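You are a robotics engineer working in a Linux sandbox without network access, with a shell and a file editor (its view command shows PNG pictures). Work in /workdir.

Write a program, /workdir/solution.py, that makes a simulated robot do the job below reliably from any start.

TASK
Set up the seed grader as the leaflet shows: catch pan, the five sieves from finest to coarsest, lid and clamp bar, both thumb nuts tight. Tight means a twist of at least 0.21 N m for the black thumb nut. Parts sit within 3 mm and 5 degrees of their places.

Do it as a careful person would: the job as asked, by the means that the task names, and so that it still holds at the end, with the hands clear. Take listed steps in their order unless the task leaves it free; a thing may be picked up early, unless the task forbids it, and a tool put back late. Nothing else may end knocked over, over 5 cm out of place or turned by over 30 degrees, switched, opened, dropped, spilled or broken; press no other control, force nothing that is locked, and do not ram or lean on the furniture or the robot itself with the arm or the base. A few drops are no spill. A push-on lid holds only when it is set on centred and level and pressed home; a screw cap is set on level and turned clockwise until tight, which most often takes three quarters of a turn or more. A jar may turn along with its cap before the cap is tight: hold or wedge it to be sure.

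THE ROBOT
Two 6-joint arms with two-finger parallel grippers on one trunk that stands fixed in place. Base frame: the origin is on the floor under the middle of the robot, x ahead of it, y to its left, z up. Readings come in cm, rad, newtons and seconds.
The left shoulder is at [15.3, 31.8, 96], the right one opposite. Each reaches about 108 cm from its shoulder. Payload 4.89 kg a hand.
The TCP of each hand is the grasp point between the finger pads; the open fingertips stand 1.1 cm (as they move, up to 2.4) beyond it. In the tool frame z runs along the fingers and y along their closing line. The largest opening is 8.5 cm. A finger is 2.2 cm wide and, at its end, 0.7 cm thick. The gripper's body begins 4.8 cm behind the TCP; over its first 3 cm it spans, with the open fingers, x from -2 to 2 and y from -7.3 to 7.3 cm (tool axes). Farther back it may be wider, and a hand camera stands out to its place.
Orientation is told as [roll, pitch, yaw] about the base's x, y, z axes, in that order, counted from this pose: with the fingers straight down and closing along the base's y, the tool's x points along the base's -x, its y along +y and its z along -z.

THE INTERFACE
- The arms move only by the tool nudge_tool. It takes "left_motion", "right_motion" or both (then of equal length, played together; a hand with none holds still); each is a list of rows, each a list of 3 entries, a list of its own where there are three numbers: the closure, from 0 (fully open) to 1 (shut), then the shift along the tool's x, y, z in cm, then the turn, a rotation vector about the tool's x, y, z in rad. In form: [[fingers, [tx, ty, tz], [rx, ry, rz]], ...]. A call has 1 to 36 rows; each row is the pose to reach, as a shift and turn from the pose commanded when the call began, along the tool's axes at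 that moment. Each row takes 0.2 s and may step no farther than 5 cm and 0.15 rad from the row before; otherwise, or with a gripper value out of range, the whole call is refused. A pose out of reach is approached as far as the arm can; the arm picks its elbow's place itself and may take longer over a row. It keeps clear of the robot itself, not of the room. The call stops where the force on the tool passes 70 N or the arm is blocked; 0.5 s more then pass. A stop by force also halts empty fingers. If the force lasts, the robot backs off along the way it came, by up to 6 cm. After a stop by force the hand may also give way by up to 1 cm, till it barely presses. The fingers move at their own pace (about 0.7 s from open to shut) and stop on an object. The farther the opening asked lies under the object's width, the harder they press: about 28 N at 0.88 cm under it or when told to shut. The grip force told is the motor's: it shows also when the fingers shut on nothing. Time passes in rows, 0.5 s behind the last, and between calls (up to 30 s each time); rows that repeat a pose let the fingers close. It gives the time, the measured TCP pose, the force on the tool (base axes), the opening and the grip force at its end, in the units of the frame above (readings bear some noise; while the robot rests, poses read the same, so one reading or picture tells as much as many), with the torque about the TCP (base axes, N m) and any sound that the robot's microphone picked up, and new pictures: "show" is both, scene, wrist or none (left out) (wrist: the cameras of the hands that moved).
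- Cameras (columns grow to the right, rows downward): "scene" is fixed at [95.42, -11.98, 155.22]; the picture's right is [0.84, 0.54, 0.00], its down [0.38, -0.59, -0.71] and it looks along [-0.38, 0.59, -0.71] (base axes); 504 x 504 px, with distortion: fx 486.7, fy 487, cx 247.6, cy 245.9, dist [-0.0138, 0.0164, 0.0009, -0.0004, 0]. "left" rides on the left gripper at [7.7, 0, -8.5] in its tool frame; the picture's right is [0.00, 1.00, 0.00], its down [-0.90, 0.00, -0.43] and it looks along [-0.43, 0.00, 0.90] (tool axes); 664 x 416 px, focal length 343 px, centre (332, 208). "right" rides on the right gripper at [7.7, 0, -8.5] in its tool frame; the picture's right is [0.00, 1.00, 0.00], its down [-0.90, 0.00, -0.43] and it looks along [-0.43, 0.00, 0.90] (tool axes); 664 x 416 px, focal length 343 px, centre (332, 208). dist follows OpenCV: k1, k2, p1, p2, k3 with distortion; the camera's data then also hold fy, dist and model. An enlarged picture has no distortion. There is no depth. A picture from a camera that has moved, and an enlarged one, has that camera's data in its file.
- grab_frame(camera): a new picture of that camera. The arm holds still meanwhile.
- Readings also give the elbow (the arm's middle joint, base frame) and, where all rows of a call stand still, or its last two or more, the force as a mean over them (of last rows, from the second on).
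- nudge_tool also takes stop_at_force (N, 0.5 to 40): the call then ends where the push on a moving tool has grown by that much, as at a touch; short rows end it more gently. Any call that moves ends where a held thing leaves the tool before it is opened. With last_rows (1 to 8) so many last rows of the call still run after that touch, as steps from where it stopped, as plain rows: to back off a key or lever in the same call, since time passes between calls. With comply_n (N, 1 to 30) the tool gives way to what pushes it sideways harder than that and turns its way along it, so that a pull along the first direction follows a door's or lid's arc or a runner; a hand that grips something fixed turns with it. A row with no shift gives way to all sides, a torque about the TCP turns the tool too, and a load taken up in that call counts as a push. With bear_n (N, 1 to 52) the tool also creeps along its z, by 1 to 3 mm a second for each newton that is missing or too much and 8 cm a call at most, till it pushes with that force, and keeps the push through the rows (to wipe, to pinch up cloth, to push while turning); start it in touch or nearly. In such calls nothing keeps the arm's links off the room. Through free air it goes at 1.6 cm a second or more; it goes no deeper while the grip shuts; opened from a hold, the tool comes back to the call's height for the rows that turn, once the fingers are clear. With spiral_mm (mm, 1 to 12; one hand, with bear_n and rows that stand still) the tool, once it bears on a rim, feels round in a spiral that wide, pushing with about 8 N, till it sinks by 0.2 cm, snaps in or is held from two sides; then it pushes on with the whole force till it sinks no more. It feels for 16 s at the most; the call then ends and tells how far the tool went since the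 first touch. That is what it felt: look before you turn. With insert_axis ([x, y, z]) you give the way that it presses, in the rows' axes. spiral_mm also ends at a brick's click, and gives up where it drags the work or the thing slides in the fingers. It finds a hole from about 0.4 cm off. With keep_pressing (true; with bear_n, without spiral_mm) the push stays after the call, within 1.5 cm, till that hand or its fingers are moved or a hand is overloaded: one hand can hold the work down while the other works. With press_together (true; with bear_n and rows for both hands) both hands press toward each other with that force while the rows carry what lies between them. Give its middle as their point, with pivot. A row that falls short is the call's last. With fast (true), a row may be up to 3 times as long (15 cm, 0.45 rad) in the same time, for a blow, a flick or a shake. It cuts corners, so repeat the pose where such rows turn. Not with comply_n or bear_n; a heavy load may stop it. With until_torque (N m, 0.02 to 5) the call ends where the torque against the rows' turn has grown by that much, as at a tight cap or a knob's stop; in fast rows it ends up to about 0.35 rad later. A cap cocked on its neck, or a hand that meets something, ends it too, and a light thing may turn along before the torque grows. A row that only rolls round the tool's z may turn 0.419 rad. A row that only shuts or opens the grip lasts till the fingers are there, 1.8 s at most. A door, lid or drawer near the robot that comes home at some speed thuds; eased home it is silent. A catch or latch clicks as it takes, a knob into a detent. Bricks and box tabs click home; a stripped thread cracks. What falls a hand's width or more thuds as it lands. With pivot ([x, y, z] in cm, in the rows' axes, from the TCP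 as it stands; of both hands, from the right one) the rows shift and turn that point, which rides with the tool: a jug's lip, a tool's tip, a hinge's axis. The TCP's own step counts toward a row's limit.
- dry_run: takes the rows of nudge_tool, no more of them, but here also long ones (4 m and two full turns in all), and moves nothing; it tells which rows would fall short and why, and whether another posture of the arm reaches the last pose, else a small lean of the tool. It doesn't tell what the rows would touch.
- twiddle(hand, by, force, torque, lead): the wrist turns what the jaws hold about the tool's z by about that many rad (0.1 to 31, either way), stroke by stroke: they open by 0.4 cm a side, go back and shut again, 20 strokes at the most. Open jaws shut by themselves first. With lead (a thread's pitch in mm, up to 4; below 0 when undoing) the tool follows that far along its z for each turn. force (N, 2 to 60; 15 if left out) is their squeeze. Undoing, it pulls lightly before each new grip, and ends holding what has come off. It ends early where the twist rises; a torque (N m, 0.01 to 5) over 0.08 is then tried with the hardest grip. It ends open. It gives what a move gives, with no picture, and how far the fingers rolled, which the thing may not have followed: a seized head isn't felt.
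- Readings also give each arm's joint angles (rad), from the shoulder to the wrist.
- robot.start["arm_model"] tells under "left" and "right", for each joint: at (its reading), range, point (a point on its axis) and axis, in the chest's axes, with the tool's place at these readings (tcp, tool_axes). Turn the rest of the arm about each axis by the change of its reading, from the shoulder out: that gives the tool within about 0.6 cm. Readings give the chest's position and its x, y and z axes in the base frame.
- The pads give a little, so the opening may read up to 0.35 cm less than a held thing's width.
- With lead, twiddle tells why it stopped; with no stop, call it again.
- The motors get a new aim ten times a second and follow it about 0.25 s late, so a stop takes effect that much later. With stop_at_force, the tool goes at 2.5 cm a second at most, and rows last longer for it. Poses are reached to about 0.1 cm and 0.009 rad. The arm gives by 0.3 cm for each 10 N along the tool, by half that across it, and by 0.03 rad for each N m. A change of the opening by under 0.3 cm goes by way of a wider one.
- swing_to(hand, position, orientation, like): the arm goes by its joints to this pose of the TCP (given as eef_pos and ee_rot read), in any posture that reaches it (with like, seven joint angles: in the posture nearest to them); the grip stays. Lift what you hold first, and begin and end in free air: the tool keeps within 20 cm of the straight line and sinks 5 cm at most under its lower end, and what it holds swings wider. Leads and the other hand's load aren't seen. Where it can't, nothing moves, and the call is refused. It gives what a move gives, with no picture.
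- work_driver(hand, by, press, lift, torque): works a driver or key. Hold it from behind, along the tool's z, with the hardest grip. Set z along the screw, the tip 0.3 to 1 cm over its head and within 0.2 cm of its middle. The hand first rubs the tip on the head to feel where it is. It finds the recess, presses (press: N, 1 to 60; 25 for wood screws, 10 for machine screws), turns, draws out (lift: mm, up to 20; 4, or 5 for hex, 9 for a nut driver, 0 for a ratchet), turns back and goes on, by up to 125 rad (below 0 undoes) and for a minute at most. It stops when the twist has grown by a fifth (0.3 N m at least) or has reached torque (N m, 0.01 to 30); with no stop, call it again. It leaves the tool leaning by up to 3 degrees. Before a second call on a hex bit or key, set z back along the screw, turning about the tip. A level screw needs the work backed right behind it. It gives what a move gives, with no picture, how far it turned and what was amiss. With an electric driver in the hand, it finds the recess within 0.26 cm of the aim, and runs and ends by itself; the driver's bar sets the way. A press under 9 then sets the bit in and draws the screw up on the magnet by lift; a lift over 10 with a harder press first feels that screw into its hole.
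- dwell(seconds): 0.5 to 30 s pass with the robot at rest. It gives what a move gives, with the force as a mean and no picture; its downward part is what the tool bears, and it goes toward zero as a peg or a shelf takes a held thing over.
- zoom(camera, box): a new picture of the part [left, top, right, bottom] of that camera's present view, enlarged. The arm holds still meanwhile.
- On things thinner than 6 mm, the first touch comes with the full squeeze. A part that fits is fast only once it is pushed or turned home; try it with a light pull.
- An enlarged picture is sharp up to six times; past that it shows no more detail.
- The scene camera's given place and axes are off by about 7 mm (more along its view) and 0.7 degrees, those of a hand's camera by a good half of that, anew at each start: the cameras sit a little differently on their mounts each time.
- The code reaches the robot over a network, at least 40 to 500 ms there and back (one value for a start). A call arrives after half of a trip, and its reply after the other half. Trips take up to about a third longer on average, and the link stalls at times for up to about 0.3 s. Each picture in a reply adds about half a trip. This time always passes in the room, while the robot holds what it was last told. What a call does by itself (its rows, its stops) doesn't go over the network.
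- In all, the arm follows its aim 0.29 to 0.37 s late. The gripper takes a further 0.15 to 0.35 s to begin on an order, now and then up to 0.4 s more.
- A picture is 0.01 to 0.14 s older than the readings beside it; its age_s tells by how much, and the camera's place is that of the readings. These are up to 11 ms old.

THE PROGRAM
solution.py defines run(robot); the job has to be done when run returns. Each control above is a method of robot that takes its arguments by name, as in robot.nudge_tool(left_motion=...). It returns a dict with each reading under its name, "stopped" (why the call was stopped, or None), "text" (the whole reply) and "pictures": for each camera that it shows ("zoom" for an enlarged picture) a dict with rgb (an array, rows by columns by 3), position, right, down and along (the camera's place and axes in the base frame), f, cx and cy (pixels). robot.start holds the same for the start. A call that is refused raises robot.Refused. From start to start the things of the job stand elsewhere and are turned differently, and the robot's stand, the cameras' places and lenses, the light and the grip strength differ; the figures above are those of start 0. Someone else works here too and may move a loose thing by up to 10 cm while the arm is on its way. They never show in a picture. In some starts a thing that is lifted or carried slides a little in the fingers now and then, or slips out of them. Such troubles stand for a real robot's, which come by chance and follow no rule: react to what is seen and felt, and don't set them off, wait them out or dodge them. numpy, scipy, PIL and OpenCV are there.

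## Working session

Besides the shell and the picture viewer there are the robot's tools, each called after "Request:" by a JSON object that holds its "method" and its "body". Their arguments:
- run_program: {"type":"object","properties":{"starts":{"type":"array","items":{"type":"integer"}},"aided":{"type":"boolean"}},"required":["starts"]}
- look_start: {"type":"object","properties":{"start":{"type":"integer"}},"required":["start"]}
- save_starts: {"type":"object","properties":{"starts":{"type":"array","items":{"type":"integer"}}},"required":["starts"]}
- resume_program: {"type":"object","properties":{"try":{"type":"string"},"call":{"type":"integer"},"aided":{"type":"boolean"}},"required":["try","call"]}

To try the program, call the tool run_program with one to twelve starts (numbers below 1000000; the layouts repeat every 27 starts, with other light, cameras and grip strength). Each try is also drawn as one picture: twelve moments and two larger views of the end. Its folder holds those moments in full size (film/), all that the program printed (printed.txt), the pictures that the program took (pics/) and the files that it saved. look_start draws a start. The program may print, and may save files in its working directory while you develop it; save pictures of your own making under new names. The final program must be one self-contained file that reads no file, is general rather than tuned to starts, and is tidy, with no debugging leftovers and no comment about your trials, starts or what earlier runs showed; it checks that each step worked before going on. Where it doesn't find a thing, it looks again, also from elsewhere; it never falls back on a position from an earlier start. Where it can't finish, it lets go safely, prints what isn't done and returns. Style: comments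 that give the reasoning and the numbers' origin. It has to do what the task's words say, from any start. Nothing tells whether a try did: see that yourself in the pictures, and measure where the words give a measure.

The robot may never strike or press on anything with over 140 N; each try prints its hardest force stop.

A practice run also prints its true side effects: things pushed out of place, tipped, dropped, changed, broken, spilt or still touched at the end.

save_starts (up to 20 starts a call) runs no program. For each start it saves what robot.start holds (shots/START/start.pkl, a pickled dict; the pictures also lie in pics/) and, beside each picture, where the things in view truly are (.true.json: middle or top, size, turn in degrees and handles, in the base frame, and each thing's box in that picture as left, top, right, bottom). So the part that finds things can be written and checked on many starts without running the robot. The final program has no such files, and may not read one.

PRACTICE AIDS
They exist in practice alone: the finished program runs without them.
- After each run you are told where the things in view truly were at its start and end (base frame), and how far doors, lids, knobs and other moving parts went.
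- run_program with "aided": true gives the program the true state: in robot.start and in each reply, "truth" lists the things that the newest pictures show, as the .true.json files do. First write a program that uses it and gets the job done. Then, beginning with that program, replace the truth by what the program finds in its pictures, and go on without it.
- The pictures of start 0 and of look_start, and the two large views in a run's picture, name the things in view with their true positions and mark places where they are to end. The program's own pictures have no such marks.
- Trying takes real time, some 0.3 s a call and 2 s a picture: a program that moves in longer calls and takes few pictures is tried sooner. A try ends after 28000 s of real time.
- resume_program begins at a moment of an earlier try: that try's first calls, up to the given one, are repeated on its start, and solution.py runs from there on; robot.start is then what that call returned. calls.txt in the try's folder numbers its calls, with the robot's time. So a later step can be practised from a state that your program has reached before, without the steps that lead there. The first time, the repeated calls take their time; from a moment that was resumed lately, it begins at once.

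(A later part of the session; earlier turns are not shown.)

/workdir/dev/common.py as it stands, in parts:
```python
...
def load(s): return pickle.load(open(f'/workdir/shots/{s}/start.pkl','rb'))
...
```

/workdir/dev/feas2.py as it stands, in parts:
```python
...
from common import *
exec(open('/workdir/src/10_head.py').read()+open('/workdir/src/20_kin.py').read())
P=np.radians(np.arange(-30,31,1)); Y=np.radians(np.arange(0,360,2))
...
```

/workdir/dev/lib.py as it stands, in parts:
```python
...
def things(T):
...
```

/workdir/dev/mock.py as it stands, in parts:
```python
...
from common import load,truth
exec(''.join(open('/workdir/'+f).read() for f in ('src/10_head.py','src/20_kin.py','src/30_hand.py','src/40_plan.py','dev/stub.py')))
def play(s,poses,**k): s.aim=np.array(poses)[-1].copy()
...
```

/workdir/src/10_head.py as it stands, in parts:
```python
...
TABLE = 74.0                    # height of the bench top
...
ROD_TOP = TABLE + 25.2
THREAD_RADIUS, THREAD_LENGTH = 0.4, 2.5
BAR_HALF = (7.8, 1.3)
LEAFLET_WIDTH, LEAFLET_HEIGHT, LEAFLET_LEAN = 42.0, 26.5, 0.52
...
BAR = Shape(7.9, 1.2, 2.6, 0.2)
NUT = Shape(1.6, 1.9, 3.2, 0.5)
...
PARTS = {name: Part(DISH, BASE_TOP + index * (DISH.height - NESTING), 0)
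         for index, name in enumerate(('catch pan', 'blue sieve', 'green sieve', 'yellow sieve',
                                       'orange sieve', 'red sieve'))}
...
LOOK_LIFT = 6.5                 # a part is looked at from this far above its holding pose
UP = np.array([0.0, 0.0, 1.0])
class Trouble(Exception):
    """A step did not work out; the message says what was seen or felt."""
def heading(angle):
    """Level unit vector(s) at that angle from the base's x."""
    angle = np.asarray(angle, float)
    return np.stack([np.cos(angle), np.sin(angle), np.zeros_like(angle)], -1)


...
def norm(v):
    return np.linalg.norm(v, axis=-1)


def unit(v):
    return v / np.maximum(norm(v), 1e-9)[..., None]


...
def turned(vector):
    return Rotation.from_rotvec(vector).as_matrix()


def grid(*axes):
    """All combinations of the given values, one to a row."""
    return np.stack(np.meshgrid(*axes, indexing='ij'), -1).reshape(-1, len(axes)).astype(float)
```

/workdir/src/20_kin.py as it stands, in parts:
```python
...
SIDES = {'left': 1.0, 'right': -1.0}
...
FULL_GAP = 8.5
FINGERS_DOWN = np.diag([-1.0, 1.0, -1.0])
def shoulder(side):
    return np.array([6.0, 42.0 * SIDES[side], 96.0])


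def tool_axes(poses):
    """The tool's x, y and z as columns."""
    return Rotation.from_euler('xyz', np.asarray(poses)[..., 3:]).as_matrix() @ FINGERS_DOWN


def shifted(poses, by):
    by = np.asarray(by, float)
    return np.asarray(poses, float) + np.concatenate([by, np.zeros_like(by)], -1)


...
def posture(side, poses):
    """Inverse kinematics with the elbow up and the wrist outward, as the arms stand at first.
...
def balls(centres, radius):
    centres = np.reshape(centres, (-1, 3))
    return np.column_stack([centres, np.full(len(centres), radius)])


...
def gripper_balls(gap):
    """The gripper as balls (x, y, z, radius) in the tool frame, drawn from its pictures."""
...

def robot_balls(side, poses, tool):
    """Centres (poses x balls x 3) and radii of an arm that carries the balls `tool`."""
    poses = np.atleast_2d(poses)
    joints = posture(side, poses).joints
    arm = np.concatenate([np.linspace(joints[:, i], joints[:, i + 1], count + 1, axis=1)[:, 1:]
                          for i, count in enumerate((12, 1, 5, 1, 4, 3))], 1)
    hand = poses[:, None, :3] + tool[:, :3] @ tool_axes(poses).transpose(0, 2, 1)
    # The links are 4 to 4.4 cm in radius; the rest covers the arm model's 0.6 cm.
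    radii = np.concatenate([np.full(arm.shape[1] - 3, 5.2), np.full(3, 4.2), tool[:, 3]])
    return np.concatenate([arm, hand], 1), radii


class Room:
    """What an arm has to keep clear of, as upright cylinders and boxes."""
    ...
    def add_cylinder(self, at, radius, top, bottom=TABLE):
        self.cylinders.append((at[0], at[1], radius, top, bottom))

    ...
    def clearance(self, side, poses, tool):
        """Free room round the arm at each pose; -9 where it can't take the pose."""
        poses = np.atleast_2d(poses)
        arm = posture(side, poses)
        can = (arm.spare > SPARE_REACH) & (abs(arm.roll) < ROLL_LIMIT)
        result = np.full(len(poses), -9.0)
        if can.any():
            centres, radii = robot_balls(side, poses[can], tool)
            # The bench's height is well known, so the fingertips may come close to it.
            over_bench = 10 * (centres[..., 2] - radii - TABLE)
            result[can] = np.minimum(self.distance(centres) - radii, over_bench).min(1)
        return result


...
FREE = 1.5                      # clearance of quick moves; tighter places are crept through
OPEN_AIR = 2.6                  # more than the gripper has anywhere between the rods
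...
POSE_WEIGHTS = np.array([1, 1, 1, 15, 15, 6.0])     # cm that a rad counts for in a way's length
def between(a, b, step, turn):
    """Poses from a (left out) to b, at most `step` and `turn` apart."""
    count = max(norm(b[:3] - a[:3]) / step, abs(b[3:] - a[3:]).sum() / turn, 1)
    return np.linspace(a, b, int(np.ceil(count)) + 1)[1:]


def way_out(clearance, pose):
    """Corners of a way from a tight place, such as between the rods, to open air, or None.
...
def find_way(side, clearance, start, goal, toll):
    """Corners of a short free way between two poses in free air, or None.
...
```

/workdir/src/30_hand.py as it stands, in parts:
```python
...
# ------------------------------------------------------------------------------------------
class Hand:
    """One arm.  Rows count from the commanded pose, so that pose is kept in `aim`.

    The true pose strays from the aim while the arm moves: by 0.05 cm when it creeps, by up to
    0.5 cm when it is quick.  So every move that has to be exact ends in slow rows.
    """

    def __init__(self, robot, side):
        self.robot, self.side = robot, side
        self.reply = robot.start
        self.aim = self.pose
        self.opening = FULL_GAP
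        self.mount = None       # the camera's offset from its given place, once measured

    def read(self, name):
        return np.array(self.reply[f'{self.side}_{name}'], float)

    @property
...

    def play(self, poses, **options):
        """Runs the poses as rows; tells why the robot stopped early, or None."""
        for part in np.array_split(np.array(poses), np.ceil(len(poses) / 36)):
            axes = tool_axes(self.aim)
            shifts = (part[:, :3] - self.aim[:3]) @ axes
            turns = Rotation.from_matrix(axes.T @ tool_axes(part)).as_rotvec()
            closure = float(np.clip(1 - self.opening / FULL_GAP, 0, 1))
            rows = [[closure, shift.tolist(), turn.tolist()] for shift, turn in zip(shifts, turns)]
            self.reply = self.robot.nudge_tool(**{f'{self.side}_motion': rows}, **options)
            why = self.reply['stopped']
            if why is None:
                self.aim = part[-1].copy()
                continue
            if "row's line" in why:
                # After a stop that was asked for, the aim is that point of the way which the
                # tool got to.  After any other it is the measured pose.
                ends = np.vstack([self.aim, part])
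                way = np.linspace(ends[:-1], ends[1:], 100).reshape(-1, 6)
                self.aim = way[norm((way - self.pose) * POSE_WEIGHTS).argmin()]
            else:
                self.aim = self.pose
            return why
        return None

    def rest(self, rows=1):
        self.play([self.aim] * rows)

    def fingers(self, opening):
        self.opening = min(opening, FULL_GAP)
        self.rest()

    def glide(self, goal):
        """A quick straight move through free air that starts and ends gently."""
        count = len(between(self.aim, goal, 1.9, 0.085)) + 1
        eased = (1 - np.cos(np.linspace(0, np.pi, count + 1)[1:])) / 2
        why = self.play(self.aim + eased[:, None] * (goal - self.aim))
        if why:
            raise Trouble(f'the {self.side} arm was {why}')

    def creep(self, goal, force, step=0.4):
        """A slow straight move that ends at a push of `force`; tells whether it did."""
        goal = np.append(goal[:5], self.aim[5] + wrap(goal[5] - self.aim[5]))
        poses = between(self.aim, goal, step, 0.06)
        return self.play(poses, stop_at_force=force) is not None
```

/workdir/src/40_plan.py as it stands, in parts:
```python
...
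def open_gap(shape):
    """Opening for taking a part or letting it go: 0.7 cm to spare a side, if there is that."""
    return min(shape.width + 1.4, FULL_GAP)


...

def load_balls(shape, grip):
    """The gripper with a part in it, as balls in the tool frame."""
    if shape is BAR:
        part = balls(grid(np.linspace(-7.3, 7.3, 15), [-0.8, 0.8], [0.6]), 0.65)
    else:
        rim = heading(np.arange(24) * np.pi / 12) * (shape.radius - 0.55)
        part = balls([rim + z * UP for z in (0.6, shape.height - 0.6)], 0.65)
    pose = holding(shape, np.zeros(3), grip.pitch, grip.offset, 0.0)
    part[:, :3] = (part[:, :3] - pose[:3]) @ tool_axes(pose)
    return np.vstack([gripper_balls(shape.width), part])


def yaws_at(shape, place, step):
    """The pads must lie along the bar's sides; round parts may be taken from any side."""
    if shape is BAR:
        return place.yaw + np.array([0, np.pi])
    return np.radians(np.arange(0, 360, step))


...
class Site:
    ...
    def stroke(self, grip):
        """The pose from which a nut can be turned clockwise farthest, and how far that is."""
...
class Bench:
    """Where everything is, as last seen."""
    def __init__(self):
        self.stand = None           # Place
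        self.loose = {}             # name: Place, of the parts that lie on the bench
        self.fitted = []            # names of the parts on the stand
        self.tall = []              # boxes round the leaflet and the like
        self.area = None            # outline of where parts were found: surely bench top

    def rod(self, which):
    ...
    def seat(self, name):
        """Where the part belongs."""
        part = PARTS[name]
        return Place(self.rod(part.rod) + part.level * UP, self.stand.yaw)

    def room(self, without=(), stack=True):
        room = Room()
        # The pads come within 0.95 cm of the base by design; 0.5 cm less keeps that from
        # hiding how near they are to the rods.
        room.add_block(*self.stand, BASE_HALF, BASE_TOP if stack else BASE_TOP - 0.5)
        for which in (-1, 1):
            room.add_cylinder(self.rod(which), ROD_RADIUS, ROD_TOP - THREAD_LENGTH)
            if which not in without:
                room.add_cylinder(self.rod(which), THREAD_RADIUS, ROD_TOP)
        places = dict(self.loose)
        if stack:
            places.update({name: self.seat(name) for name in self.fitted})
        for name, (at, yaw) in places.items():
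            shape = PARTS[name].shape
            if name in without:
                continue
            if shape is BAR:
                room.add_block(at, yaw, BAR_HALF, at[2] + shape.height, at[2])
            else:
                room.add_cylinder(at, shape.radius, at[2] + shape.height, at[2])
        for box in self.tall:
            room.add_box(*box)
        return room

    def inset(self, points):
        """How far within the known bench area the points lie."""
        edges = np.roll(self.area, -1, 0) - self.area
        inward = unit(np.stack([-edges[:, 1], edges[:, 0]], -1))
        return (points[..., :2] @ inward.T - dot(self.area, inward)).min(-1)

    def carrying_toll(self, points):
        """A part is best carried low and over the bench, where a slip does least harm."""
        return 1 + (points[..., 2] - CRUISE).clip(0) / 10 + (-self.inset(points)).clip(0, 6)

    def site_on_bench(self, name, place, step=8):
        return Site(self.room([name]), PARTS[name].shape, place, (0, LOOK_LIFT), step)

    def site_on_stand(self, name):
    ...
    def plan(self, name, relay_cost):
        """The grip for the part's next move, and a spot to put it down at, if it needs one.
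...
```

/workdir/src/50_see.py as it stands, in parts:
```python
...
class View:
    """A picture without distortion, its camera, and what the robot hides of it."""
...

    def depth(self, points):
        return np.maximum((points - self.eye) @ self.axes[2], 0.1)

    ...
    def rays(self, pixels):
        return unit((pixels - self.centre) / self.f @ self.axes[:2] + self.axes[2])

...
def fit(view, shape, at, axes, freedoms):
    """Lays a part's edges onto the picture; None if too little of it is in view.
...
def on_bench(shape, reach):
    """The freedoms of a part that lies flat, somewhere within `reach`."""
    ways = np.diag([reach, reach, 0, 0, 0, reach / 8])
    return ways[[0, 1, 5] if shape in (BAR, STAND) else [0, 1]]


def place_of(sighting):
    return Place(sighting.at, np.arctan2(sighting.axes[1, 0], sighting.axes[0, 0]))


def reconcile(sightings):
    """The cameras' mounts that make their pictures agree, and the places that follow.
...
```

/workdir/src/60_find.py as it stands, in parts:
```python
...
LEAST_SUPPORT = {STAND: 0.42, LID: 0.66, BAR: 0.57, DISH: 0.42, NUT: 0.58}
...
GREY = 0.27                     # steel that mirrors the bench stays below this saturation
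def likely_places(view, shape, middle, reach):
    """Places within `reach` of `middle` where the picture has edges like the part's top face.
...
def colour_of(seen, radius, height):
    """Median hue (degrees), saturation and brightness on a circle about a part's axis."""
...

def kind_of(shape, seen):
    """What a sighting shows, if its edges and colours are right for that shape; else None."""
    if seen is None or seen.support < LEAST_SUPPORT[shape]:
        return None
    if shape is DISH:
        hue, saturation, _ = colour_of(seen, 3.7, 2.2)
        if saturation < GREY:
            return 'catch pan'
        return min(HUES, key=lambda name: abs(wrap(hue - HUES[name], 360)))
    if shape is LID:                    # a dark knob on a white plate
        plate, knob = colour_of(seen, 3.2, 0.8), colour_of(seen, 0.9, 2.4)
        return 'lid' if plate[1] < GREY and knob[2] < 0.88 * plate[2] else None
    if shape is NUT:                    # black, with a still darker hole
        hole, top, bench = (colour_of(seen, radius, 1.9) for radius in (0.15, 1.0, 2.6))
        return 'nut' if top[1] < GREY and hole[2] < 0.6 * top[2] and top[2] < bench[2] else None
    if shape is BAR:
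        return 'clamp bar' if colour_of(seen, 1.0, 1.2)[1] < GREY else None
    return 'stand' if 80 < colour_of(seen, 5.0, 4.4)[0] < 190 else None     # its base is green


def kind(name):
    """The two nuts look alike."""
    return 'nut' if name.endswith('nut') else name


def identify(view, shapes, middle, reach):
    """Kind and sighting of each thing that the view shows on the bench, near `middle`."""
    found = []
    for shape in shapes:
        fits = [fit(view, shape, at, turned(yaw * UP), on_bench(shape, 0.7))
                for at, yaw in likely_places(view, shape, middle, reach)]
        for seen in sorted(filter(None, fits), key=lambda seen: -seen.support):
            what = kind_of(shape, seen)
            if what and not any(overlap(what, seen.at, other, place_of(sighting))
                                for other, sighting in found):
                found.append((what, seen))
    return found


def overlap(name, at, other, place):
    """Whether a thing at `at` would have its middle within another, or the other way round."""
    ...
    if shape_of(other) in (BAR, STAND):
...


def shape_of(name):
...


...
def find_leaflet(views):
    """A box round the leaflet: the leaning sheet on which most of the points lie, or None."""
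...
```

View /workdir/dev/t.png

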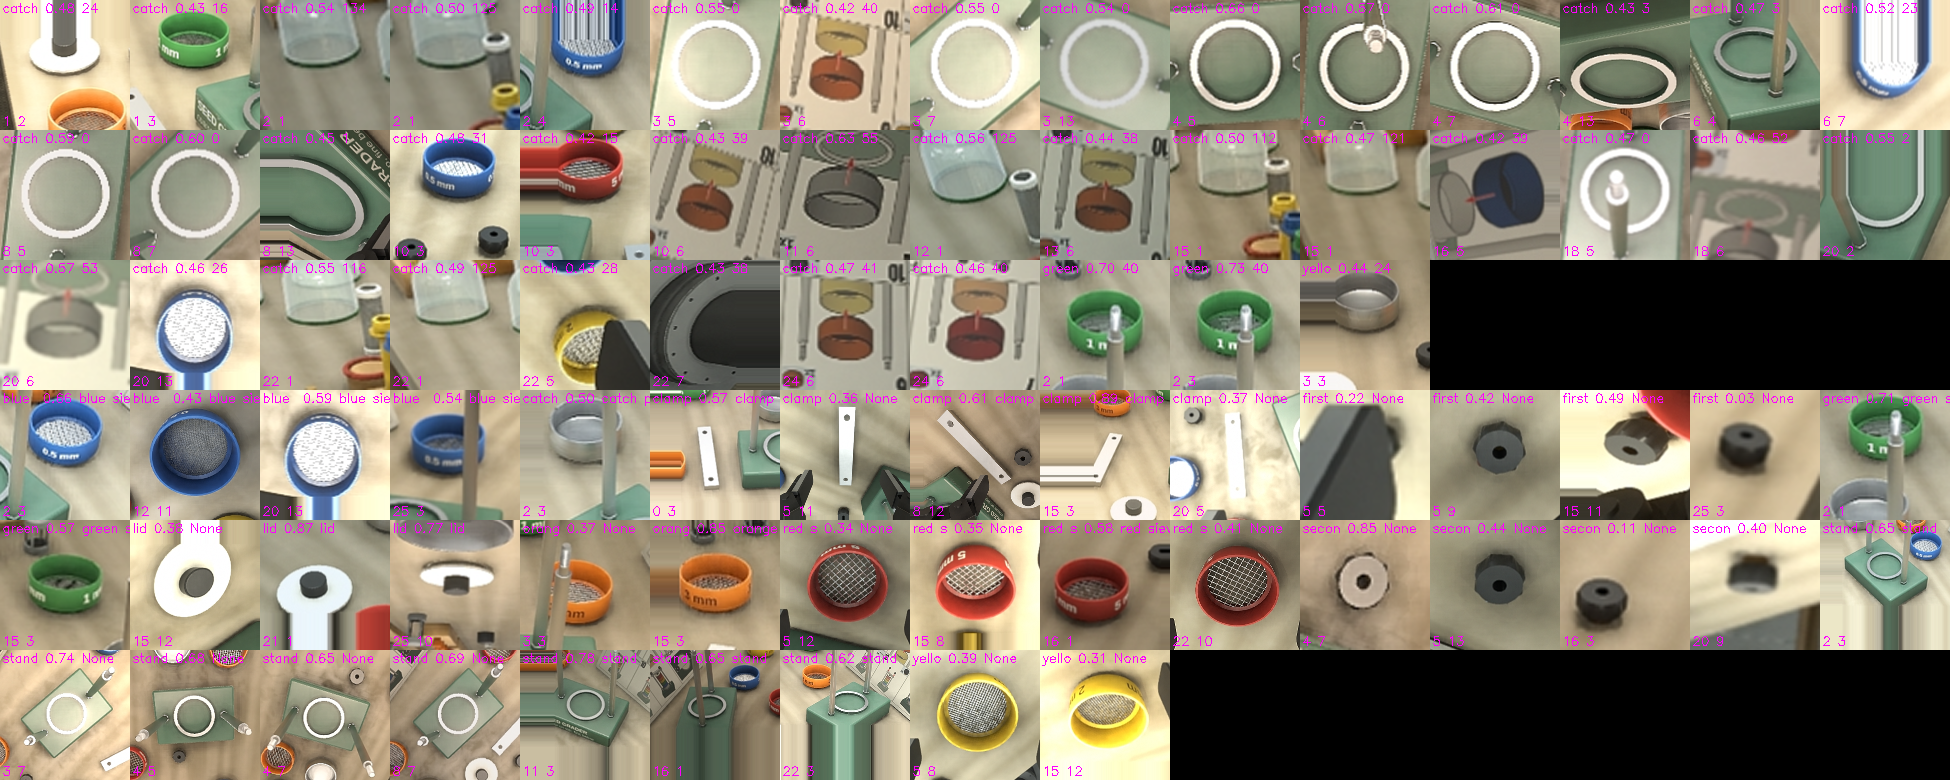

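```bash
cd /workdir && python3 - <<'EOF'
p='src/60_find.py'; s=open(p).read()
s=s.replace('''        hole, top, bench = (colour_of(seen, radius, 1.9) for radius in (0.15, 1.0, 2.6))
        return 'nut' if top[1] < GREY and hole[2] < 0.6 * top[2] and top[2] < bench[2] else None
    if shape is BAR:
        return 'clamp bar' if colour_of(seen, 1.0, 1.2)[1] < GREY else None
    return 'stand' if 80 < colour_of(seen, 5.0, 4.4)[0] < 190 else None     # its base is green
''','''        hole, top = colour_of(seen, 0.15, 1.9), colour_of(seen, 1.0, 1.9)
        return 'nut' if top[1] < GREY and hole[2] < 0.7 * top[2] else None
    return 'clamp bar' if shape is BAR else 'stand'
''')
s=s.replace('''def kind_of(shape, seen):
    """What a sighting shows, if its edges and colours are right for that shape; else None."""
    if seen is None or seen.support < LEAST_SUPPORT[shape]:
''','''def kind_of(shape, seen, rigour=1.0):
    """What a sighting shows, if its edges and colours are right for that shape; else None."""
    if seen is None or seen.support < rigour * LEAST_SUPPORT[shape]:
''')
s=s.replace('''def identify(view, shapes, middle, reach):
    """Kind and sighting of each thing that the view shows on the bench, near `middle`."""
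    found = []
    for shape in shapes:
''','''def spot_in_view(view):
    """The middle of the part of the bench that a view takes in, and that part's radius."""
    ray = view.rays(np.array(view.rgb.shape[1::-1]) / 2)
    distance = (view.eye[2] - TABLE) / max(-ray[2], 0.3)
    return view.eye + distance * ray, min(0.65 * distance * view.rgb.shape[1] / view.f, 45.0)


def confirm(view, name, place, reach):
    """The sighting of a thing near where it is known to lie, or None."""
    shape = shape_of(name)
    seen = fit(view, shape, place.at, turned(place.yaw * UP), on_bench(shape, reach))
    return seen if kind_of(shape, seen, 0.75) == kind(name) else None


def identify(view):
    """Kind and sighting of each thing that the view shows on the bench."""
    found = []
    for shape in LEAST_SUPPORT:
''').replace("in likely_places(view, shape, middle, reach)]","in likely_places(view, shape, *spot_in_view(view))]")
open(p,'w').write(s)

p='src/50_see.py'; s=open(p).read()
s=s.replace('''    def depth(self, points):''','''    def hide(self, more):
        """Counts more balls among what blocks the view."""
        self.body, self.cover = np.vstack([self.body, *more]), None

    def depth(self, points):''')
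open(p,'w').write(s)

p='src/20_kin.py'; s=open(p).read()
s=s.replace('''def tool_axes(poses):''','''def parking(side):
    """Where an idle hand waits: drawn in before its shoulder, higher than all on the bench."""
    return np.append(shoulder(side) + (38.0, 0.0, 16.0), np.zeros(3))


def tool_axes(poses):''')
s=s.replace('''            result[can] = np.minimum(self.distance(centres) - radii, over_bench).min(1)
''','''            other_hand = norm(centres[..., :2] - parking(side)[:2] * (1, -1)) - 14.0
            free = np.minimum(self.distance(centres), other_hand) - radii
            result[can] = np.minimum(free, over_bench).min(1)
''')
open(p,'w').write(s)

p='src/40_plan.py'; s=open(p).read()
i=s.index('def load_balls'); j=s.index('def yaws_at')
s=s[:i]+s[j:]
open(p,'w').write(s)

p='src/20_kin.py'; s=open(p).read()
s=s.replace('''def robot_balls(''','''def part_balls(shape, at, axes):
    """A part's outer wall as balls, given the middle of its underside and its axes."""
    if shape is BAR:
        centres = grid(np.linspace(-7.3, 7.3, 15), [-0.8, 0.8], [0.6])
    else:
        rim = heading(np.arange(24) * np.pi / 12) * (shape.radius - 0.55)
        centres = np.vstack([rim + z * UP for z in np.linspace(0.6, shape.height - 0.6, 3)])
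    return balls(at + centres @ axes.T, 0.65)


def robot_balls(''')
open(p,'w').write(s)

p='src/30_hand.py'; s=open(p).read()
s=s.replace('''class Hand:''','''# A part in the fingers: the middle of its underside and its axes, in the tool frame.
Load = namedtuple('Load', 'name at axes')


class Hand:''')
s=s.replace('''        self.mount = None       # the camera's offset from its given place, once measured
''','''        self.load = None
''')
s=s.replace('''    def play(self, poses, **options):''','''    def balls(self):
        """The gripper and what it holds, in the tool frame."""
        if self.load is None:
            return gripper_balls(self.opening)
        shape = PARTS[self.load.name].shape
        return np.vstack([gripper_balls(shape.width), part_balls(shape, *self.load[1:])])

    def note_load(self, name, at, axes):
        tool = tool_axes(self.pose)
        self.load = Load(name, (at - self.pose[:3]) @ tool, tool.T @ axes)

    def load_at(self, pose):
        """Where the load is, and its axes, with the hand at that pose."""
        return pose[:3] + tool_axes(pose) @ self.load.at, tool_axes(pose) @ self.load.axes

    def bringing(self, at, yaw):
        """The pose that has the load level at `at`."""
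        up = FINGERS_DOWN @ self.load.axes[:, 2]
        pose = np.array([0, 0, 0, 0, -np.arctan2(up[0], up[2]), yaw])
        return shifted(pose, at - self.load_at(pose)[0])

    def play(self, poses, **options):''')
s=s.replace('''                self.aim = part[-1].copy()
                continue
            if "row's line" in why:''','''                self.aim = part[-1].copy()
            elif "row's line" in why:''')
s=s.replace('''                self.aim = self.pose
            return why
''','''                self.aim = self.pose
            if self.load and self.gap < PARTS[self.load.name].shape.width - 0.5:
                name, self.load = self.load.name, None
                raise Trouble(f'the {name} slipped out of the fingers')
            if why:
                return why
''')
open(p,'w').write(s)
EOF
cat > src/70_eyes.py <<'EOF'


# ------------------------------------------------------------------------------------------
# Keeping track of the bench
# ------------------------------------------------------------------------------------------
SPREAD = 60.0                   # parts are sought this far from the stand; no arm gets farther
CAMERA = np.array([7.7, 0.0, -8.5])                     # in the tool frame
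GAZE = np.array([-np.sin(0.3), 0.0, np.cos(0.3)])       # the middle of what the fingers leave free


def viewpoints(room, side, target, distance, lowest, count):
    """Free poses with the TCP above `lowest` that look at `target`, from sides well apart."""
    poses = grid([0], [0], [0], [0], np.radians(np.arange(-30, 51, 5)),
                 np.radians(np.arange(0, 360, 10)))
    poses[:, :3] = target - tool_axes(poses) @ (CAMERA + distance * GAZE)
    poses[:, 2] = np.maximum(poses[:, 2], lowest)
    poses = poses[room.clearance(side, poses, gripper_balls(FULL_GAP)) > OPEN_AIR]
    if not len(poses):
        return []
    poses[:, 5] = posture(side, poses).yaw
    spread = min(np.ptp(poses[:, 5]), 3.6) / max(count - 1, 1)
    wanted = np.mean([poses[:, 5].min(), poses[:, 5].max()])
    wanted = wanted + spread * (np.arange(count) - (count - 1) / 2)
    return [poses[(abs(poses[:, 5] - yaw) + abs(poses[:, 4])).argmin()] for yaw in wanted]


def best_agreed(sightings):
    """The sightings round the place that has most support, the nearest camera's first.

    Before its mount is measured, the scene camera may put a thing 4 cm off.
    """
    groups = [[other for other in sightings if norm(other.at - seen.at) < 4.5]
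              for seen in sightings]
    group = max(groups, key=lambda group: sum(seen.support ** 2 for seen in group), default=[])
    return sorted(group, key=lambda seen: norm(seen.view.eye - seen.at))


class Eyes:
    """Takes pictures and enters what they show in the bench's record."""

    def __init__(self, robot, hands, bench):
        self.robot, self.hands, self.bench = robot, hands, bench
        self.mounts = {}            # camera: its shift and turn from the given place

    def view(self, camera, box=None):
        if box is None:
            picture = self.robot.grab_frame(camera=camera)['pictures'][camera]
        else:
            picture = self.robot.zoom(camera=camera, box=box)['pictures']['zoom']
        arms = [robot_balls(side, hand.aim, gripper_balls(min(round(hand.gap, 1), FULL_GAP)))
                for side, hand in self.hands.items()]
        body = np.vstack([np.column_stack([centres[0], radii]) for centres, radii in arms])
        return View(camera, picture, body, self.mounts.get(camera, np.zeros(6)))

    def bench_view(self, camera, box=None):
        """A view in which the parts on the stand count as being in the way."""
        view = self.view(camera, box)
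        seats = {name: self.bench.seat(name) for name in self.bench.fitted}
        view.hide([part_balls(shape_of(name), at, turned(yaw * UP))
                   for name, (at, yaw) in seats.items()])
        return view

    def scene_views(self):
        """The scene in four overlapping enlargements, which are sharper and undistorted."""
        height, width = self.robot.start['pictures']['scene']['rgb'].shape[:2]
        return [self.bench_view('scene', [x * width // 9, y * height // 9,
                                          (x + 5) * width // 9, (y + 5) * height // 9])
                for x in (0, 4) for y in (0, 4)]

    def on_the_bench(self):
        """The names of the parts that ought to lie on the bench."""
        held = [hand.load.name for hand in self.hands.values() if hand.load]
        return [name for name in PARTS if name not in self.bench.fitted + held]

    def believable(self, name, seen):
        """False for a part that would be in the stand, far off, or drawn on the leaflet."""
        stand = self.bench.stand
        for centre, axes, half in self.bench.tall:
            sight = (np.linspace(seen.view.eye, seen.at, 60) - centre) @ axes
            if (abs(sight) < half).all(1).any():
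                return False
        return norm(seen.at - stand.at) < SPREAD and not overlap(name, seen.at, 'stand', stand)

    def take_stock(self, views, found):
        """Works out the cameras' mounts and all places from the things found in the views."""
        sightings = {'stand': best_agreed([seen for what, seen in found if what == 'stand'])}
        self.bench.stand = place_of(sightings['stand'][0])
        for name in self.on_the_bench():
            taken = {other: place_of(row[0]) for other, row in sightings.items() if row}
            sightings[name] = best_agreed([
                seen for what, seen in found if what == kind(name) and self.believable(name, seen)
                and all(norm(seen.at - place.at) > 4.5 for other, place in taken.items()
                        if kind(other) == what)])
        for reach in (1.0, 0.4, None):
            mounts, places = reconcile({name: row for name, row in sightings.items() if row})
            if reach:
                sightings = {name: list(filter(None, (confirm(view, name, place, reach)
                                                      for view in views)))
                             for name, place in places.items()}
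                if len(sightings['stand']) < 2:
                    raise Trouble('the pictures disagree on where the stand is')
        self.mounts.update(mounts)
        self.bench.stand, self.bench.loose = places.pop('stand'), places
        if not self.bench.tall:
            self.bench.tall = list(filter(None, [find_leaflet(views)]))
        for name in list(places):
            if not any(self.believable(name, seen) for seen in sightings[name]):
                del places[name]
        self.bench.widen_area()

    def notice(self, view):
        """Enters the parts that a view shows, moved or not, and gives their names."""
        loose, shown = self.bench.loose, []
        for name, place in loose.items():
            seen = confirm(view, name, place, 0.7)
            if seen:
                loose[name] = place_of(seen)
                shown.append(name)
        for what, seen in identify(view):
            names = [name for name in self.on_the_bench()
                     if kind(name) == what and name not in shown]
            if names and self.believable(what, seen) and not any(
                    overlap(what, seen.at, other, loose[other]) for other in shown):
                # Of two nuts it is the one that lay near, or else the one that is missing.
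                name = min(names, key=lambda n: norm(loose[n].at - seen.at) if n in loose else 12)
                loose[name] = place_of(seen)
                shown.append(name)
        return shown

    def measure_load(self, hand):
        """Sees how the part sits in the fingers: the pads let it slide and tip in their plane."""
        name, shape = hand.load.name, PARTS[hand.load.name].shape
        ahead, aside = heading(hand.aim[5] + np.array([0, np.pi / 2]))
        view = self.view(hand.side)
        for reach in (0.3, 1.0):
            freedoms = reach * np.array([(*ahead, 0, 0, 0), (*UP, 0, 0, 0), (0, 0, 0, *aside / 4)])
            seen = fit(view, shape, *hand.load_at(hand.pose), freedoms)
            if kind_of(shape, seen, 0.75) == kind(name):
                hand.note_load(name, seen.at, seen.axes)
                return seen
        raise Trouble(f'the {name} does not show in the fingers as it should')
EOF
cat > src/80_job.py <<'EOF'


# ------------------------------------------------------------------------------------------
# The job
# ------------------------------------------------------------------------------------------
BUMP = 7.0                      # a push that ends a careful move; the readings' noise is under 1 N
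TOUCH, PRESS = 4.0, 10.0
SEATED = 0.2                    # of the 0.3 cm allowed; a part that isn't home is 0.6 cm too high
LEAD = 0.125 / (2 * np.pi)      # cm to the rad, of the rods' M8 thread
TIGHT = 0.33                    # N m: well over the 0.21 asked, and under the 0.45 the pads can give


class Job:
    def __init__(self, robot):
        self.hands = {side: Hand(robot, side) for side in SIDES}
        self.bench = Bench()
        self.eyes = Eyes(robot, self.hands, self.bench)

    def travel(self, hand, goal):
        """Takes the hand and its load to a pose: quickly in the open, with care near things."""
        room, tool = self.bench.room(), hand.balls()

        def clearance(poses):
            return room.clearance(hand.side, poses, tool)

        def toll(points):
            return self.bench.carrying_toll(points) if hand.load else 1.0

        goal = np.append(goal[:5], posture(hand.side, goal).yaw)
        leaving, arriving = way_out(clearance, hand.aim), way_out(clearance, goal)
        way = leaving and arriving and find_way(hand.side, clearance, leaving[-1], arriving[-1], toll)
        if not way:
            raise Trouble(f'the {hand.side} hand finds no free way to {goal[:3].round(1)}')
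        for corner in leaving[1:] + way + arriving[-2::-1]:
            leg = np.vstack([hand.aim, between(hand.aim, corner, 1.5, 0.08)])
            if clearance(leg).min() > FREE - 0.15:
                hand.glide(corner)
            elif hand.creep(corner, BUMP):
                hand.creep(leg[0], BUMP)
                raise Trouble(f'the {hand.side} hand touched something on its way')

    def park(self, sides=SIDES):
        for side in sides:
            if norm(self.hands[side].aim - parking(side)) > 1:
                self.travel(self.hands[side], parking(side))

    def use(self, side):
        """Gives that hand, with the other one out of its way."""
        self.park([other for other in SIDES if other != side])
        return self.hands[side]

    def survey(self, side):
        """Looks the bench over with the scene camera and that hand's, and measures both mounts.

        Views from far and near and from all sides tell a shifted camera from a turned one.
        """
        self.park()
        hand, views, found = self.hands[side], [], []

        def look(more):
            views.extend(more)
            found.extend(each for view in more for each in identify(view))
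            stands = best_agreed([seen for what, seen in found if what == 'stand'])
            if stands:
                self.bench.stand = place_of(stands[0])
            return bool(stands)

        def look_at(target, distance, lowest, count):
            for pose in viewpoints(self.bench.room(), side, target, distance, lowest, count):
                self.travel(hand, pose)
                look([self.eyes.bench_view(side)])

        hand.fingers(FULL_GAP)
        middle = self.bench.stand.at if look(self.eyes.scene_views()) else self.middle
        ahead = unit(middle * (1, 1, 0))
        for way in (1, -1):
            target = middle - 8 * ahead + way * 18 * SIDES[side] * np.cross(UP, ahead)
            look_at(target, 48, ROD_TOP + 10, 1)
        if not look([]):
            raise Trouble('the stand is nowhere to be seen')
        look_at(self.bench.stand.at + 19 * UP, 21, ROD_TOP + 6, 3)
        self.eyes.take_stock(views, found)

    def search(self, name):
        """Looks for a part with the scene camera, the arms out of its way, then with each hand."""
        self.park()
        for view in self.eyes.scene_views():
            self.eyes.notice(view)
        for side in self.sides:
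            if name not in self.bench.loose:
                self.survey(side)
        if name not in self.bench.loose:
            raise Trouble(f'the {name} is nowhere to be seen')

    def approach(self, name, relay_cost):
        """Brings a hand over the part, once more if it finds that the part has been moved."""
        bench = self.bench
        for _ in range(6):
            if name not in bench.loose:
                self.search(name)
            grip, spot = bench.plan(name, relay_cost)
            if grip.side not in self.eyes.mounts:
                self.survey(grip.side)
                continue
            hand, place = self.use(grip.side), bench.loose[name]
            site = bench.site_on_bench(name, spot) if spot else bench.site_on_stand(name)
            yaw = site.pose(grip, hand.aim[5])[5]
            pose = bench.site_on_bench(name, place).pose(grip, yaw)
            self.travel(hand, shifted(pose, LOOK_LIFT * UP))
            hand.fingers(open_gap(site.shape))
            if name not in self.eyes.notice(self.eyes.bench_view(hand.side)):
                del bench.loose[name]
                continue
            better = bench.site_on_bench(name, bench.loose[name]).pose(grip, pose[5])
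            if norm(better[:3] - pose[:3]) < 0.7:
                return hand, grip, spot, better
        raise Trouble(f'the {name} is never where it was last seen')

    def grasp(self, hand, name, pose):
        """Lowers the open fingers round the part, takes it and lifts it."""
        shape, above = PARTS[name].shape, shifted(pose, LOOK_LIFT * UP)
        if norm((above - hand.aim) * POSE_WEIGHTS) > 1:
            self.travel(hand, above)
        touched = hand.creep(above, BUMP) or hand.creep(pose, TOUCH)
        if not touched:
            hand.fingers(shape.width - 1)
        if touched or abs(hand.gap - shape.width) > 0.35:
            hand.fingers(open_gap(shape))
            hand.creep(above, BUMP)
            raise Trouble(f'the fingers did not get round the {name}')
        at, yaw = self.bench.loose.pop(name)
        if shape is not BAR:
            yaw = pose[5]
        hand.note_load(name, at + hand.pose[:3] - pose[:3], turned(yaw * UP))
        if hand.creep(above, BUMP):
            raise Trouble(f'the {name} caught on something as it was lifted')
        self.eyes.measure_load(hand)

    def set_down(self, hand, site, grip):
        """Carries the load to its site, lowers it and checks that it has gone all the way."""
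        name, at = hand.load.name, site.place.at
        yaw = (site.stroke(grip)[0] if site.screwed else site.pose(grip, hand.aim[5]))[5]
        over = at + site.lifts[1] * UP
        self.travel(hand, hand.bringing(over, yaw))
        self.eyes.measure_load(hand)
        hand.creep(hand.bringing(over, yaw), TOUCH, 0.1)
        hand.creep(hand.bringing(at - 0.4 * UP, yaw), TOUCH, 0.15)
        if not site.screwed:
            hand.creep(shifted(hand.aim, -0.6 * UP), PRESS - TOUCH, 0.1)
        height = hand.load_at(hand.pose)[0][2]
        if abs(height - (THREAD_START if site.screwed else at[2])) > SEATED:
            hand.creep(hand.bringing(over, yaw), 2 * PRESS)
            raise Trouble(f'the {name} stops {height - at[2]:.2f} cm above its place')

    def let_go(self, hand):
        shape, hand.load = PARTS[hand.load.name].shape, None
        hand.ease()
        hand.fingers(open_gap(shape))

    def tighten(self, hand, angle):
        """Runs the held nut down its thread in strokes of `angle`, till it is tight."""
        name, hand.load = hand.load.name, None
        turned_by = 0.0
        while turned_by < 9 * 2 * np.pi:
            hand.ease()
            start = hand.aim
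            end = start - (0, 0, LEAD * angle + 0.06, 0, 0, angle)
            stopped = hand.play(between(shifted(start, -0.06 * UP), end, 1, 0.08), until_torque=0.25)
            while stopped and hand.aim[5] > end[5] and hand.twist() < TIGHT:
                hand.play([hand.aim - (0, 0, 0, 0, 0, 0.05)] * 3)
            turned_by += start[5] - hand.aim[5]
            if hand.twist() >= TIGHT:
                hand.fingers(open_gap(NUT))
                return
            hand.fingers(open_gap(NUT))
            if hand.creep(shifted(start, -LEAD * (start[5] - hand.aim[5]) * UP), BUMP):
                raise Trouble('the open fingers touched something at the nut')
            hand.fingers(NUT.width - 1)
        raise Trouble(f'the {name} does not get tight')

    def move(self, name, relay_cost):
        hand, grip, spot, pose = self.approach(name, relay_cost)
        site = self.bench.site_on_bench(name, spot) if spot else self.bench.site_on_stand(name)
        self.grasp(hand, name, pose)
        self.set_down(hand, site, grip)
        if site.screwed:
            self.tighten(hand, site.stroke(grip)[1])
        else:
            self.let_go(hand)
        if spot:
            self.bench.loose[name] = spot
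        else:
            self.bench.fitted.append(name)

    def work(self):
        for side, hand in self.hands.items():
            hand.glide(parking(side))
        self.middle = spot_in_view(self.eyes.view('scene'))[0]
        self.sides = sorted(SIDES, key=lambda side: norm(shoulder(side) - self.middle))
        self.survey(self.sides[0])
        for name in PARTS:
            for attempt in range(4):
                self.move(name, 0.25 if attempt == 0 else 1.0)
                if name in self.bench.fitted:
                    break
        self.park()


def run(robot):
    Job(robot).work()
EOF
python3 - <<'EOF'
p='/workdir/src/30_hand.py'; s=open(p).read()
s=s.replace('''    def fingers(self, opening):''','''    def twist(self):
        """How hard the hand turns what it holds, clockwise seen from above, in N m."""
        return self.read('wrist_torque')[2]

    def ease(self):
        """Gives way till nothing pushes; the arm yields 0.015 cm to the newton, 0.03 lengthwise."""
        self.rest(2)
        tool = tool_axes(self.aim)
        give = tool @ (self.read('force') @ tool * (0.015, 0.015, 0.03))
        self.play([shifted(self.aim, give.clip(-0.5, 0.5))])

    def fingers(self, opening):''')
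open(p,'w').write(s)
p='/workdir/src/10_head.py'; s=open(p).read()
s=s.replace('''BAR_HALF = (''','''THREAD_START = ROD_TOP - 0.65   # a nut slides down this far before its thread takes
BAR_HALF = (''')
open(p,'w').write(s)
p='/workdir/src/40_plan.py'; s=open(p).read()
s=s.replace('''        room = Room()
''','''        room = Room()
        if not self.tall:           # till the leaflet is found, anything may stand that high
            room.add_cylinder((0, 0), 200.0, self.unseen)
        if self.stand is None:
            return room
''')
s=s.replace('''        self.area = None            # outline of where parts were found: surely bench top
''','''        self.area = np.zeros((0, 2))    # outline of where things were found: surely bench top
        self.unseen = TABLE + LEAFLET_HEIGHT
''')
s=s.replace('''    def inset(self, points):''','''    def widen_area(self):
        points = [*self.area, *(place.at[:2] for place in (self.stand, *self.loose.values()))]
        self.area = cv2.convexHull(np.float32(points))[:, 0].astype(float)

    def inset(self, points):''')
open(p,'w').write(s)
EOF
cat > dev/debug.py <<'EOF'


# ---- development wrapper ----
import time, json, traceback, functools
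np.set_printoptions(precision=2, suppress=True, linewidth=200)
_L = open('dbg.txt', 'w'); _T = {}; _J = [None]; _S = []
def _p(*a): print(_J[0].eyes.robot._n - 1, *a, file=_L, flush=True)
def _wrap(cls, name, after):
    f = getattr(cls, name)
    def g(self, *a, **k):
        r = f(self, *a, **k); after(self, r, *a, **k); return r
    setattr(cls, name, g)
def _play(h, r, poses, **o):
    l = h.reply
    extra = [x for x in l['text'].split('\n') if x and not x.startswith(('left_', 'right_', 'chest', 'time_s', 'left joints', 'right joints', 'stop', 'hardest'))]
    _p('   ', h.side[0], 't', l['time_s'], len(poses), h.pose, 'e', (h.pose - h.aim)[:3], 'F', h.read('force'), 'T', h.read('wrist_torque'), 'g', h.gap, o or '', (r or '')[:110], extra or '')
_op = Hand.play
def _play2(h, poses, **o):
    try: return _op(h, poses, **o)
    finally: _play(h, h.reply['stopped'], poses, **o)
Hand.play = _play2
_V = []
def _view(e, v, camera, box=None):
    _V.append(dict(n=e.robot._n - 1, cam=camera, zoom=bool(box), poses={k: h.pose.tolist() for k, h in e.hands.items()}, gaps={k: h.gap for k, h in e.hands.items()},
                   mount=e.mounts.get(camera, np.zeros(6)).tolist(), load={k: h.load and [h.load.name, h.load.at.tolist(), h.load.axes.tolist()] for k, h in e.hands.items()},
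                   stand=e.bench.stand and [*e.bench.stand.at, e.bench.stand.yaw], fitted=list(e.bench.fitted), loose={n: [*p.at, p.yaw] for n, p in e.bench.loose.items()}))
    json.dump(_V, open('views.json', 'w'), default=float)
_wrap(Eyes, 'view', _view)
def _stock(e, r, views, found):
    b = e.bench
    _p('STOCK', len(views), 'stand', b.stand.at, np.degrees(b.stand.yaw).round(2), {k: np.append(m[:3], np.degrees(m[3:])) for k, m in e.mounts.items()})
    _p('   ', {n: p.at[:2] for n, p in b.loose.items()}); _p('    leaflet', [(c, a[:, 0], np.array(h)) for c, a, h in b.tall])
    _S.append('stock %d %s %.1f' % (len(b.loose), b.stand.at[:2], np.degrees(b.stand.yaw)))
_wrap(Eyes, 'take_stock', _stock)
_wrap(Eyes, 'notice', lambda e, r, v: _p('notice', {n: e.bench.loose[n].at[:2] for n in r}))
_om = Eyes.measure_load
def _ml(e, h):
    a, A = h.load_at(h.pose); r = _om(e, h); b, B = h.load_at(h.pose); Y = turned(h.aim[5] * UP)
    _p('LOAD', h.load.name, (b - a) @ Y, np.degrees(Rotation.from_matrix(B @ A.T).as_rotvec() @ Y), 'sup', r and round(r.support, 2)); return r
Eyes.measure_load = _ml
def _plan(b, r, name, *a):
    _p('PLAN', name, r[0].side, round(np.degrees(r[0].pitch)), r[0].offset, r[1]); _S.append('%s:%s%d%s' % (name[:3], r[0].side[0], round(np.degrees(r[0].pitch)), '*' if r[1] else ''))
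_wrap(Bench, 'plan', _plan)
_oi = Job.__init__
def _init(j, robot): _J[0] = j; _oi(j, robot)
Job.__init__ = _init
def _tr(t, *a): _p('TROUBLE', *a)
Trouble.__init__ = _tr
_run = run
def run(robot):
    try: _run(robot)
    except Exception: _p(traceback.format_exc()); print(traceback.format_exc()[-420:])
    print(*_S, '| fitted', len(_J[0].bench.fitted), 'cpu', round(time.process_time()))
EOF
cat > build.sh <<'EOF'
#!/bin/sh
cd /workdir; if [ "$1" = final ]; then cat src/*.py > solution.py; else cat src/*.py dev/debug.py $1 > solution.py; fi; python3 -m py_compile solution.py; python3 -m pyflakes solution.py 2>/dev/null | head; wc -l solution.py
EOF
chmod +x build.sh; ./build.sh
```

```text
1516 solution.py
```

Request:
{"method": "run_program", "body": {"starts": [0,1,16]}}

```text
start 0: the program ran to its end; ended at 170 s after 56 calls; force stops 0; side effects: sieve blue is still touched; picture: runs/020_start0/film.png
truly, at the start (base frame, cm): seed grader stand middle [65.4, 62.9, 86.6], turned -145.0 degrees; catch pan middle [56.3, 75.7, 75.6], turned -14.0 degrees; blue sieve middle [77.0, 53.6, 75.6], turned 32.0 degrees; green sieve middle [38.5, 72.6, 75.6], turned -146.0 degrees; yellow sieve middle [92.1, 42.4, 75.6], turned -59.0 degrees; orange sieve middle [47.4, 49.7, 75.6], turned 135.0 degrees; red sieve middle [66.6, 40.7, 75.6], turned 147.0 degrees; white sieve lid middle [54.0, 93.7, 75.2], turned 83.0 degrees; clamp bar middle [52.3, 56.7, 74.6], turned -52.0 degrees; black thumb nut middle [71.7, 32.1, 74.9], turned -8.0 degrees; black thumb nut middle [54.9, 31.5, 74.9], turned -15.0 degrees; grey cage middle [24.0, 85.6, 76.1], turned -45.0 degrees
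truly, at the end (base frame, cm): seed grader stand middle [65.4, 62.9, 86.6], turned -145.0 degrees; catch pan middle [65.3, 62.7, 80.3], turned -14.0 degrees; blue sieve middle [59.3, 73.5, 81.9], turned 148.0 degrees; green sieve middle [38.5, 72.6, 75.6], turned -146.0 degrees; yellow sieve middle [92.1, 42.4, 75.6], turned -59.0 degrees; orange sieve middle [47.4, 49.7, 75.6], turned 135.0 degrees; red sieve middle [66.6, 40.7, 75.6], turned 147.0 degrees; white sieve lid middle [54.0, 93.7, 75.2], turned 83.0 degrees; clamp bar middle [52.3, 56.7, 74.6], turned -52.0 degrees; black thumb nut middle [71.7, 32.1, 74.9], turned -8.0 degrees; black thumb nut middle [54.9, 31.5, 74.9], turned -15.0 degrees; leaflet middle [85.7, 75.3, 87.3], turned -38.0 degrees; grey cage middle [33.2, 94.8, 76.1], turned -45.0 degrees; grey cage middle [28.6, 90.2, 76.1], turned -45.0 degrees; grey cage middle [24.0, 85.6, 76.1], turned -45.0 degrees
e 1456, in work
    self.move(name, 0.25 if attempt == 0 else 1.0)
    ~~~~~~~~~^^^^^^^^^^^^^^^^^^^^^^^^^^^^^^^^^^^^^
  File "solution.py", line 1438, in move
    self.set_down(hand, site, grip)
    ~~~~~~~~~~~~~^^^^^^^^^^^^^^^^^^
  File "solution.py", line 1406, in set_down
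    raise Trouble(f'the {name} stops {height - at[2]:.2f} cm above its place')
<run_path>.Trouble: the blue sieve stops 0.21 cm above its place

stock 10 [65.35 62.96] 35.2 cat:l2 blu:l25* | fitted 1 cpu 25

start 1: the program ran to its end; ended at 646 s after 265 calls; force stops 0; side effects: sieve nut is still touched; picture: runs/020_start1/film.png
truly, at the start (base frame, cm): seed grader stand middle [88.2, -5.0, 86.6], turned -78.0 degrees; catch pan middle [95.6, 16.3, 75.6], turned 164.0 degrees; blue sieve middle [87.5, -22.7, 75.6], turned -79.0 degrees; green sieve middle [84.5, 15.3, 75.6], turned 172.0 degrees; yellow sieve middle [70.6, -38.5, 75.6], turned 176.0 degrees; orange sieve middle [66.9, -5.2, 75.6], turned -159.0 degrees; red sieve middle [68.3, -27.1, 75.6], turned 12.0 degrees; white sieve lid middle [66.9, 9.2, 75.2], turned -14.0 degrees; clamp bar middle [76.2, 0.2, 74.6], turned -82.0 degrees; black thumb nut middle [95.8, -29.3, 74.9], turned -53.0 degrees; black thumb nut middle [67.5, -18.3, 74.9], turned 42.0 degrees; grey cage middle [77.5, 38.5, 76.1], turned -90.0 degrees; grey cage middle [84.0, 38.5, 76.1], turned -90.0 degrees; orange nozzle middle [75.5, 48.2, 76.8], turned -90.0 degrees; grey cage middle [90.5, 38.5, 76.1], turned -90.0 degrees
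truly, at the end (base frame, cm): seed grader stand middle [88.2, -5.0, 86.6], turned -78.0 degrees; catch pan middle [88.1, -5.0, 80.0], turned 120.0 degrees; blue sieve middle [88.0, -5.0, 82.6], turned -79.0 degrees; green sieve middle [88.0, -5.0, 85.2], turned 172.0 degrees; yellow sieve middle [88.0, -5.0, 87.8], turned 176.0 degrees; orange sieve middle [88.0, -5.0, 90.4], turned -162.0 degrees; red sieve middle [88.0, -5.1, 93.0], turned 16.0 degrees; white sieve lid middle [88.0, -5.1, 95.2], turned -14.0 degrees; clamp bar middle [88.2, -5.0, 97.2], turned -78.0 degrees; black thumb nut middle [86.6, 0.9, 100.8], turned 37.0 degrees; black thumb nut middle [67.5, -18.3, 74.9], turned 42.0 degrees; leaflet middle [113.9, 4.3, 87.3], turned -90.0 degrees
ne 1456, in work
    self.move(name, 0.25 if attempt == 0 else 1.0)
    ~~~~~~~~~^^^^^^^^^^^^^^^^^^^^^^^^^^^^^^^^^^^^^
  File "solution.py", line 1438, in move
    self.set_down(hand, site, grip)
    ~~~~~~~~~~~~~^^^^^^^^^^^^^^^^^^
  File "solution.py", line 1406, in set_down
    raise Trouble(f'the {name} stops {height - at[2]:.2f} cm above its place')
<run_path>.Trouble: the first nut stops 1.35 cm above its place

stock 10 [88.17 -4.95] 101.7 cat:l-10* cat:r0 stock 10 [88.19 -4.97] 101.7 cat:r0 blu:r0 gre:l-4* gre:r-2 yel:r-4 ora:r-8 red:r-10 lid:r-12 cla:l30 fir:r-25 | fitted 8 cpu 50

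start 16: the program ran to its end; ended at 235 s after 79 calls; force stops 0; side effects: none; picture: runs/020_start16/film.png
truly, at the start (base frame, cm): seed grader stand middle [92.2, -5.1, 86.6], turned 108.0 degrees; catch pan middle [96.7, 22.9, 75.6], turned -21.0 degrees; blue sieve middle [90.8, -22.8, 75.6], turned -61.0 degrees; green sieve middle [83.8, 24.1, 75.6], turned -60.0 degrees; yellow sieve middle [92.7, -38.8, 75.6], turned 129.0 degrees; orange sieve middle [75.4, -0.1, 75.6], turned 70.0 degrees; red sieve middle [77.4, -16.7, 75.6], turned -93.0 degrees; white sieve lid middle [70.8, 12.3, 75.2], turned 134.0 degrees; clamp bar middle [64.3, -10.3, 74.6], turned -70.0 degrees; black thumb nut middle [72.3, -26.0, 74.9], turned 104.0 degrees; black thumb nut middle [71.7, -41.5, 74.9], turned 81.0 degrees
truly, at the end (base frame, cm): seed grader stand middle [92.2, -5.1, 86.6], turned 108.0 degrees; catch pan middle [82.1, 8.5, 75.6], turned -21.0 degrees; blue sieve middle [90.8, -22.8, 75.6], turned -61.0 degrees; green sieve middle [83.8, 24.1, 75.6], turned -60.0 degrees; yellow sieve middle [92.7, -38.8, 75.6], turned 129.0 degrees; orange sieve middle [75.4, -0.1, 75.6], turned 70.0 degrees; red sieve middle [77.4, -16.7, 75.6], turned -93.0 degrees; white sieve lid middle [70.8, 12.3, 75.2], turned 134.0 degrees; clamp bar middle [64.3, -10.3, 74.6], turned -70.0 degrees; black thumb nut middle [72.3, -26.0, 74.9], turned 104.0 degrees; black thumb nut middle [71.7, -41.5, 74.9], turned 81.0 degrees; grey cage middle [84.0, 38.5, 76.1], turned -90.0 degrees; grey cage middle [77.5, 38.5, 76.1], turned -90.0 degrees; grey cage middle [90.5, 38.5, 76.1], turned -90.0 degrees; leaflet middle [114.0, -5.1, 87.3], turned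 -89.0 degrees

  File "solution.py", line 1456, in work
    self.move(name, 0.25 if attempt == 0 else 1.0)
    ~~~~~~~~~^^^^^^^^^^^^^^^^^^^^^^^^^^^^^^^^^^^^^
  File "solution.py", line 1437, in move
    self.grasp(hand, name, pose)
    ~~~~~~~~~~^^^^^^^^^^^^^^^^^^
  File "solution.py", line 1383, in grasp
    raise Trouble(f'the fingers did not get round the {name}')
<run_path>.Trouble: the fingers did not get round the catch pan

stock 10 [92.13 -5.07] 108.2 cat:l-8* stock 10 [92.14 -5.11] 108.2 cat:l-8* cat:l-10* cat:r-6 | fitted 0 cpu 46
```

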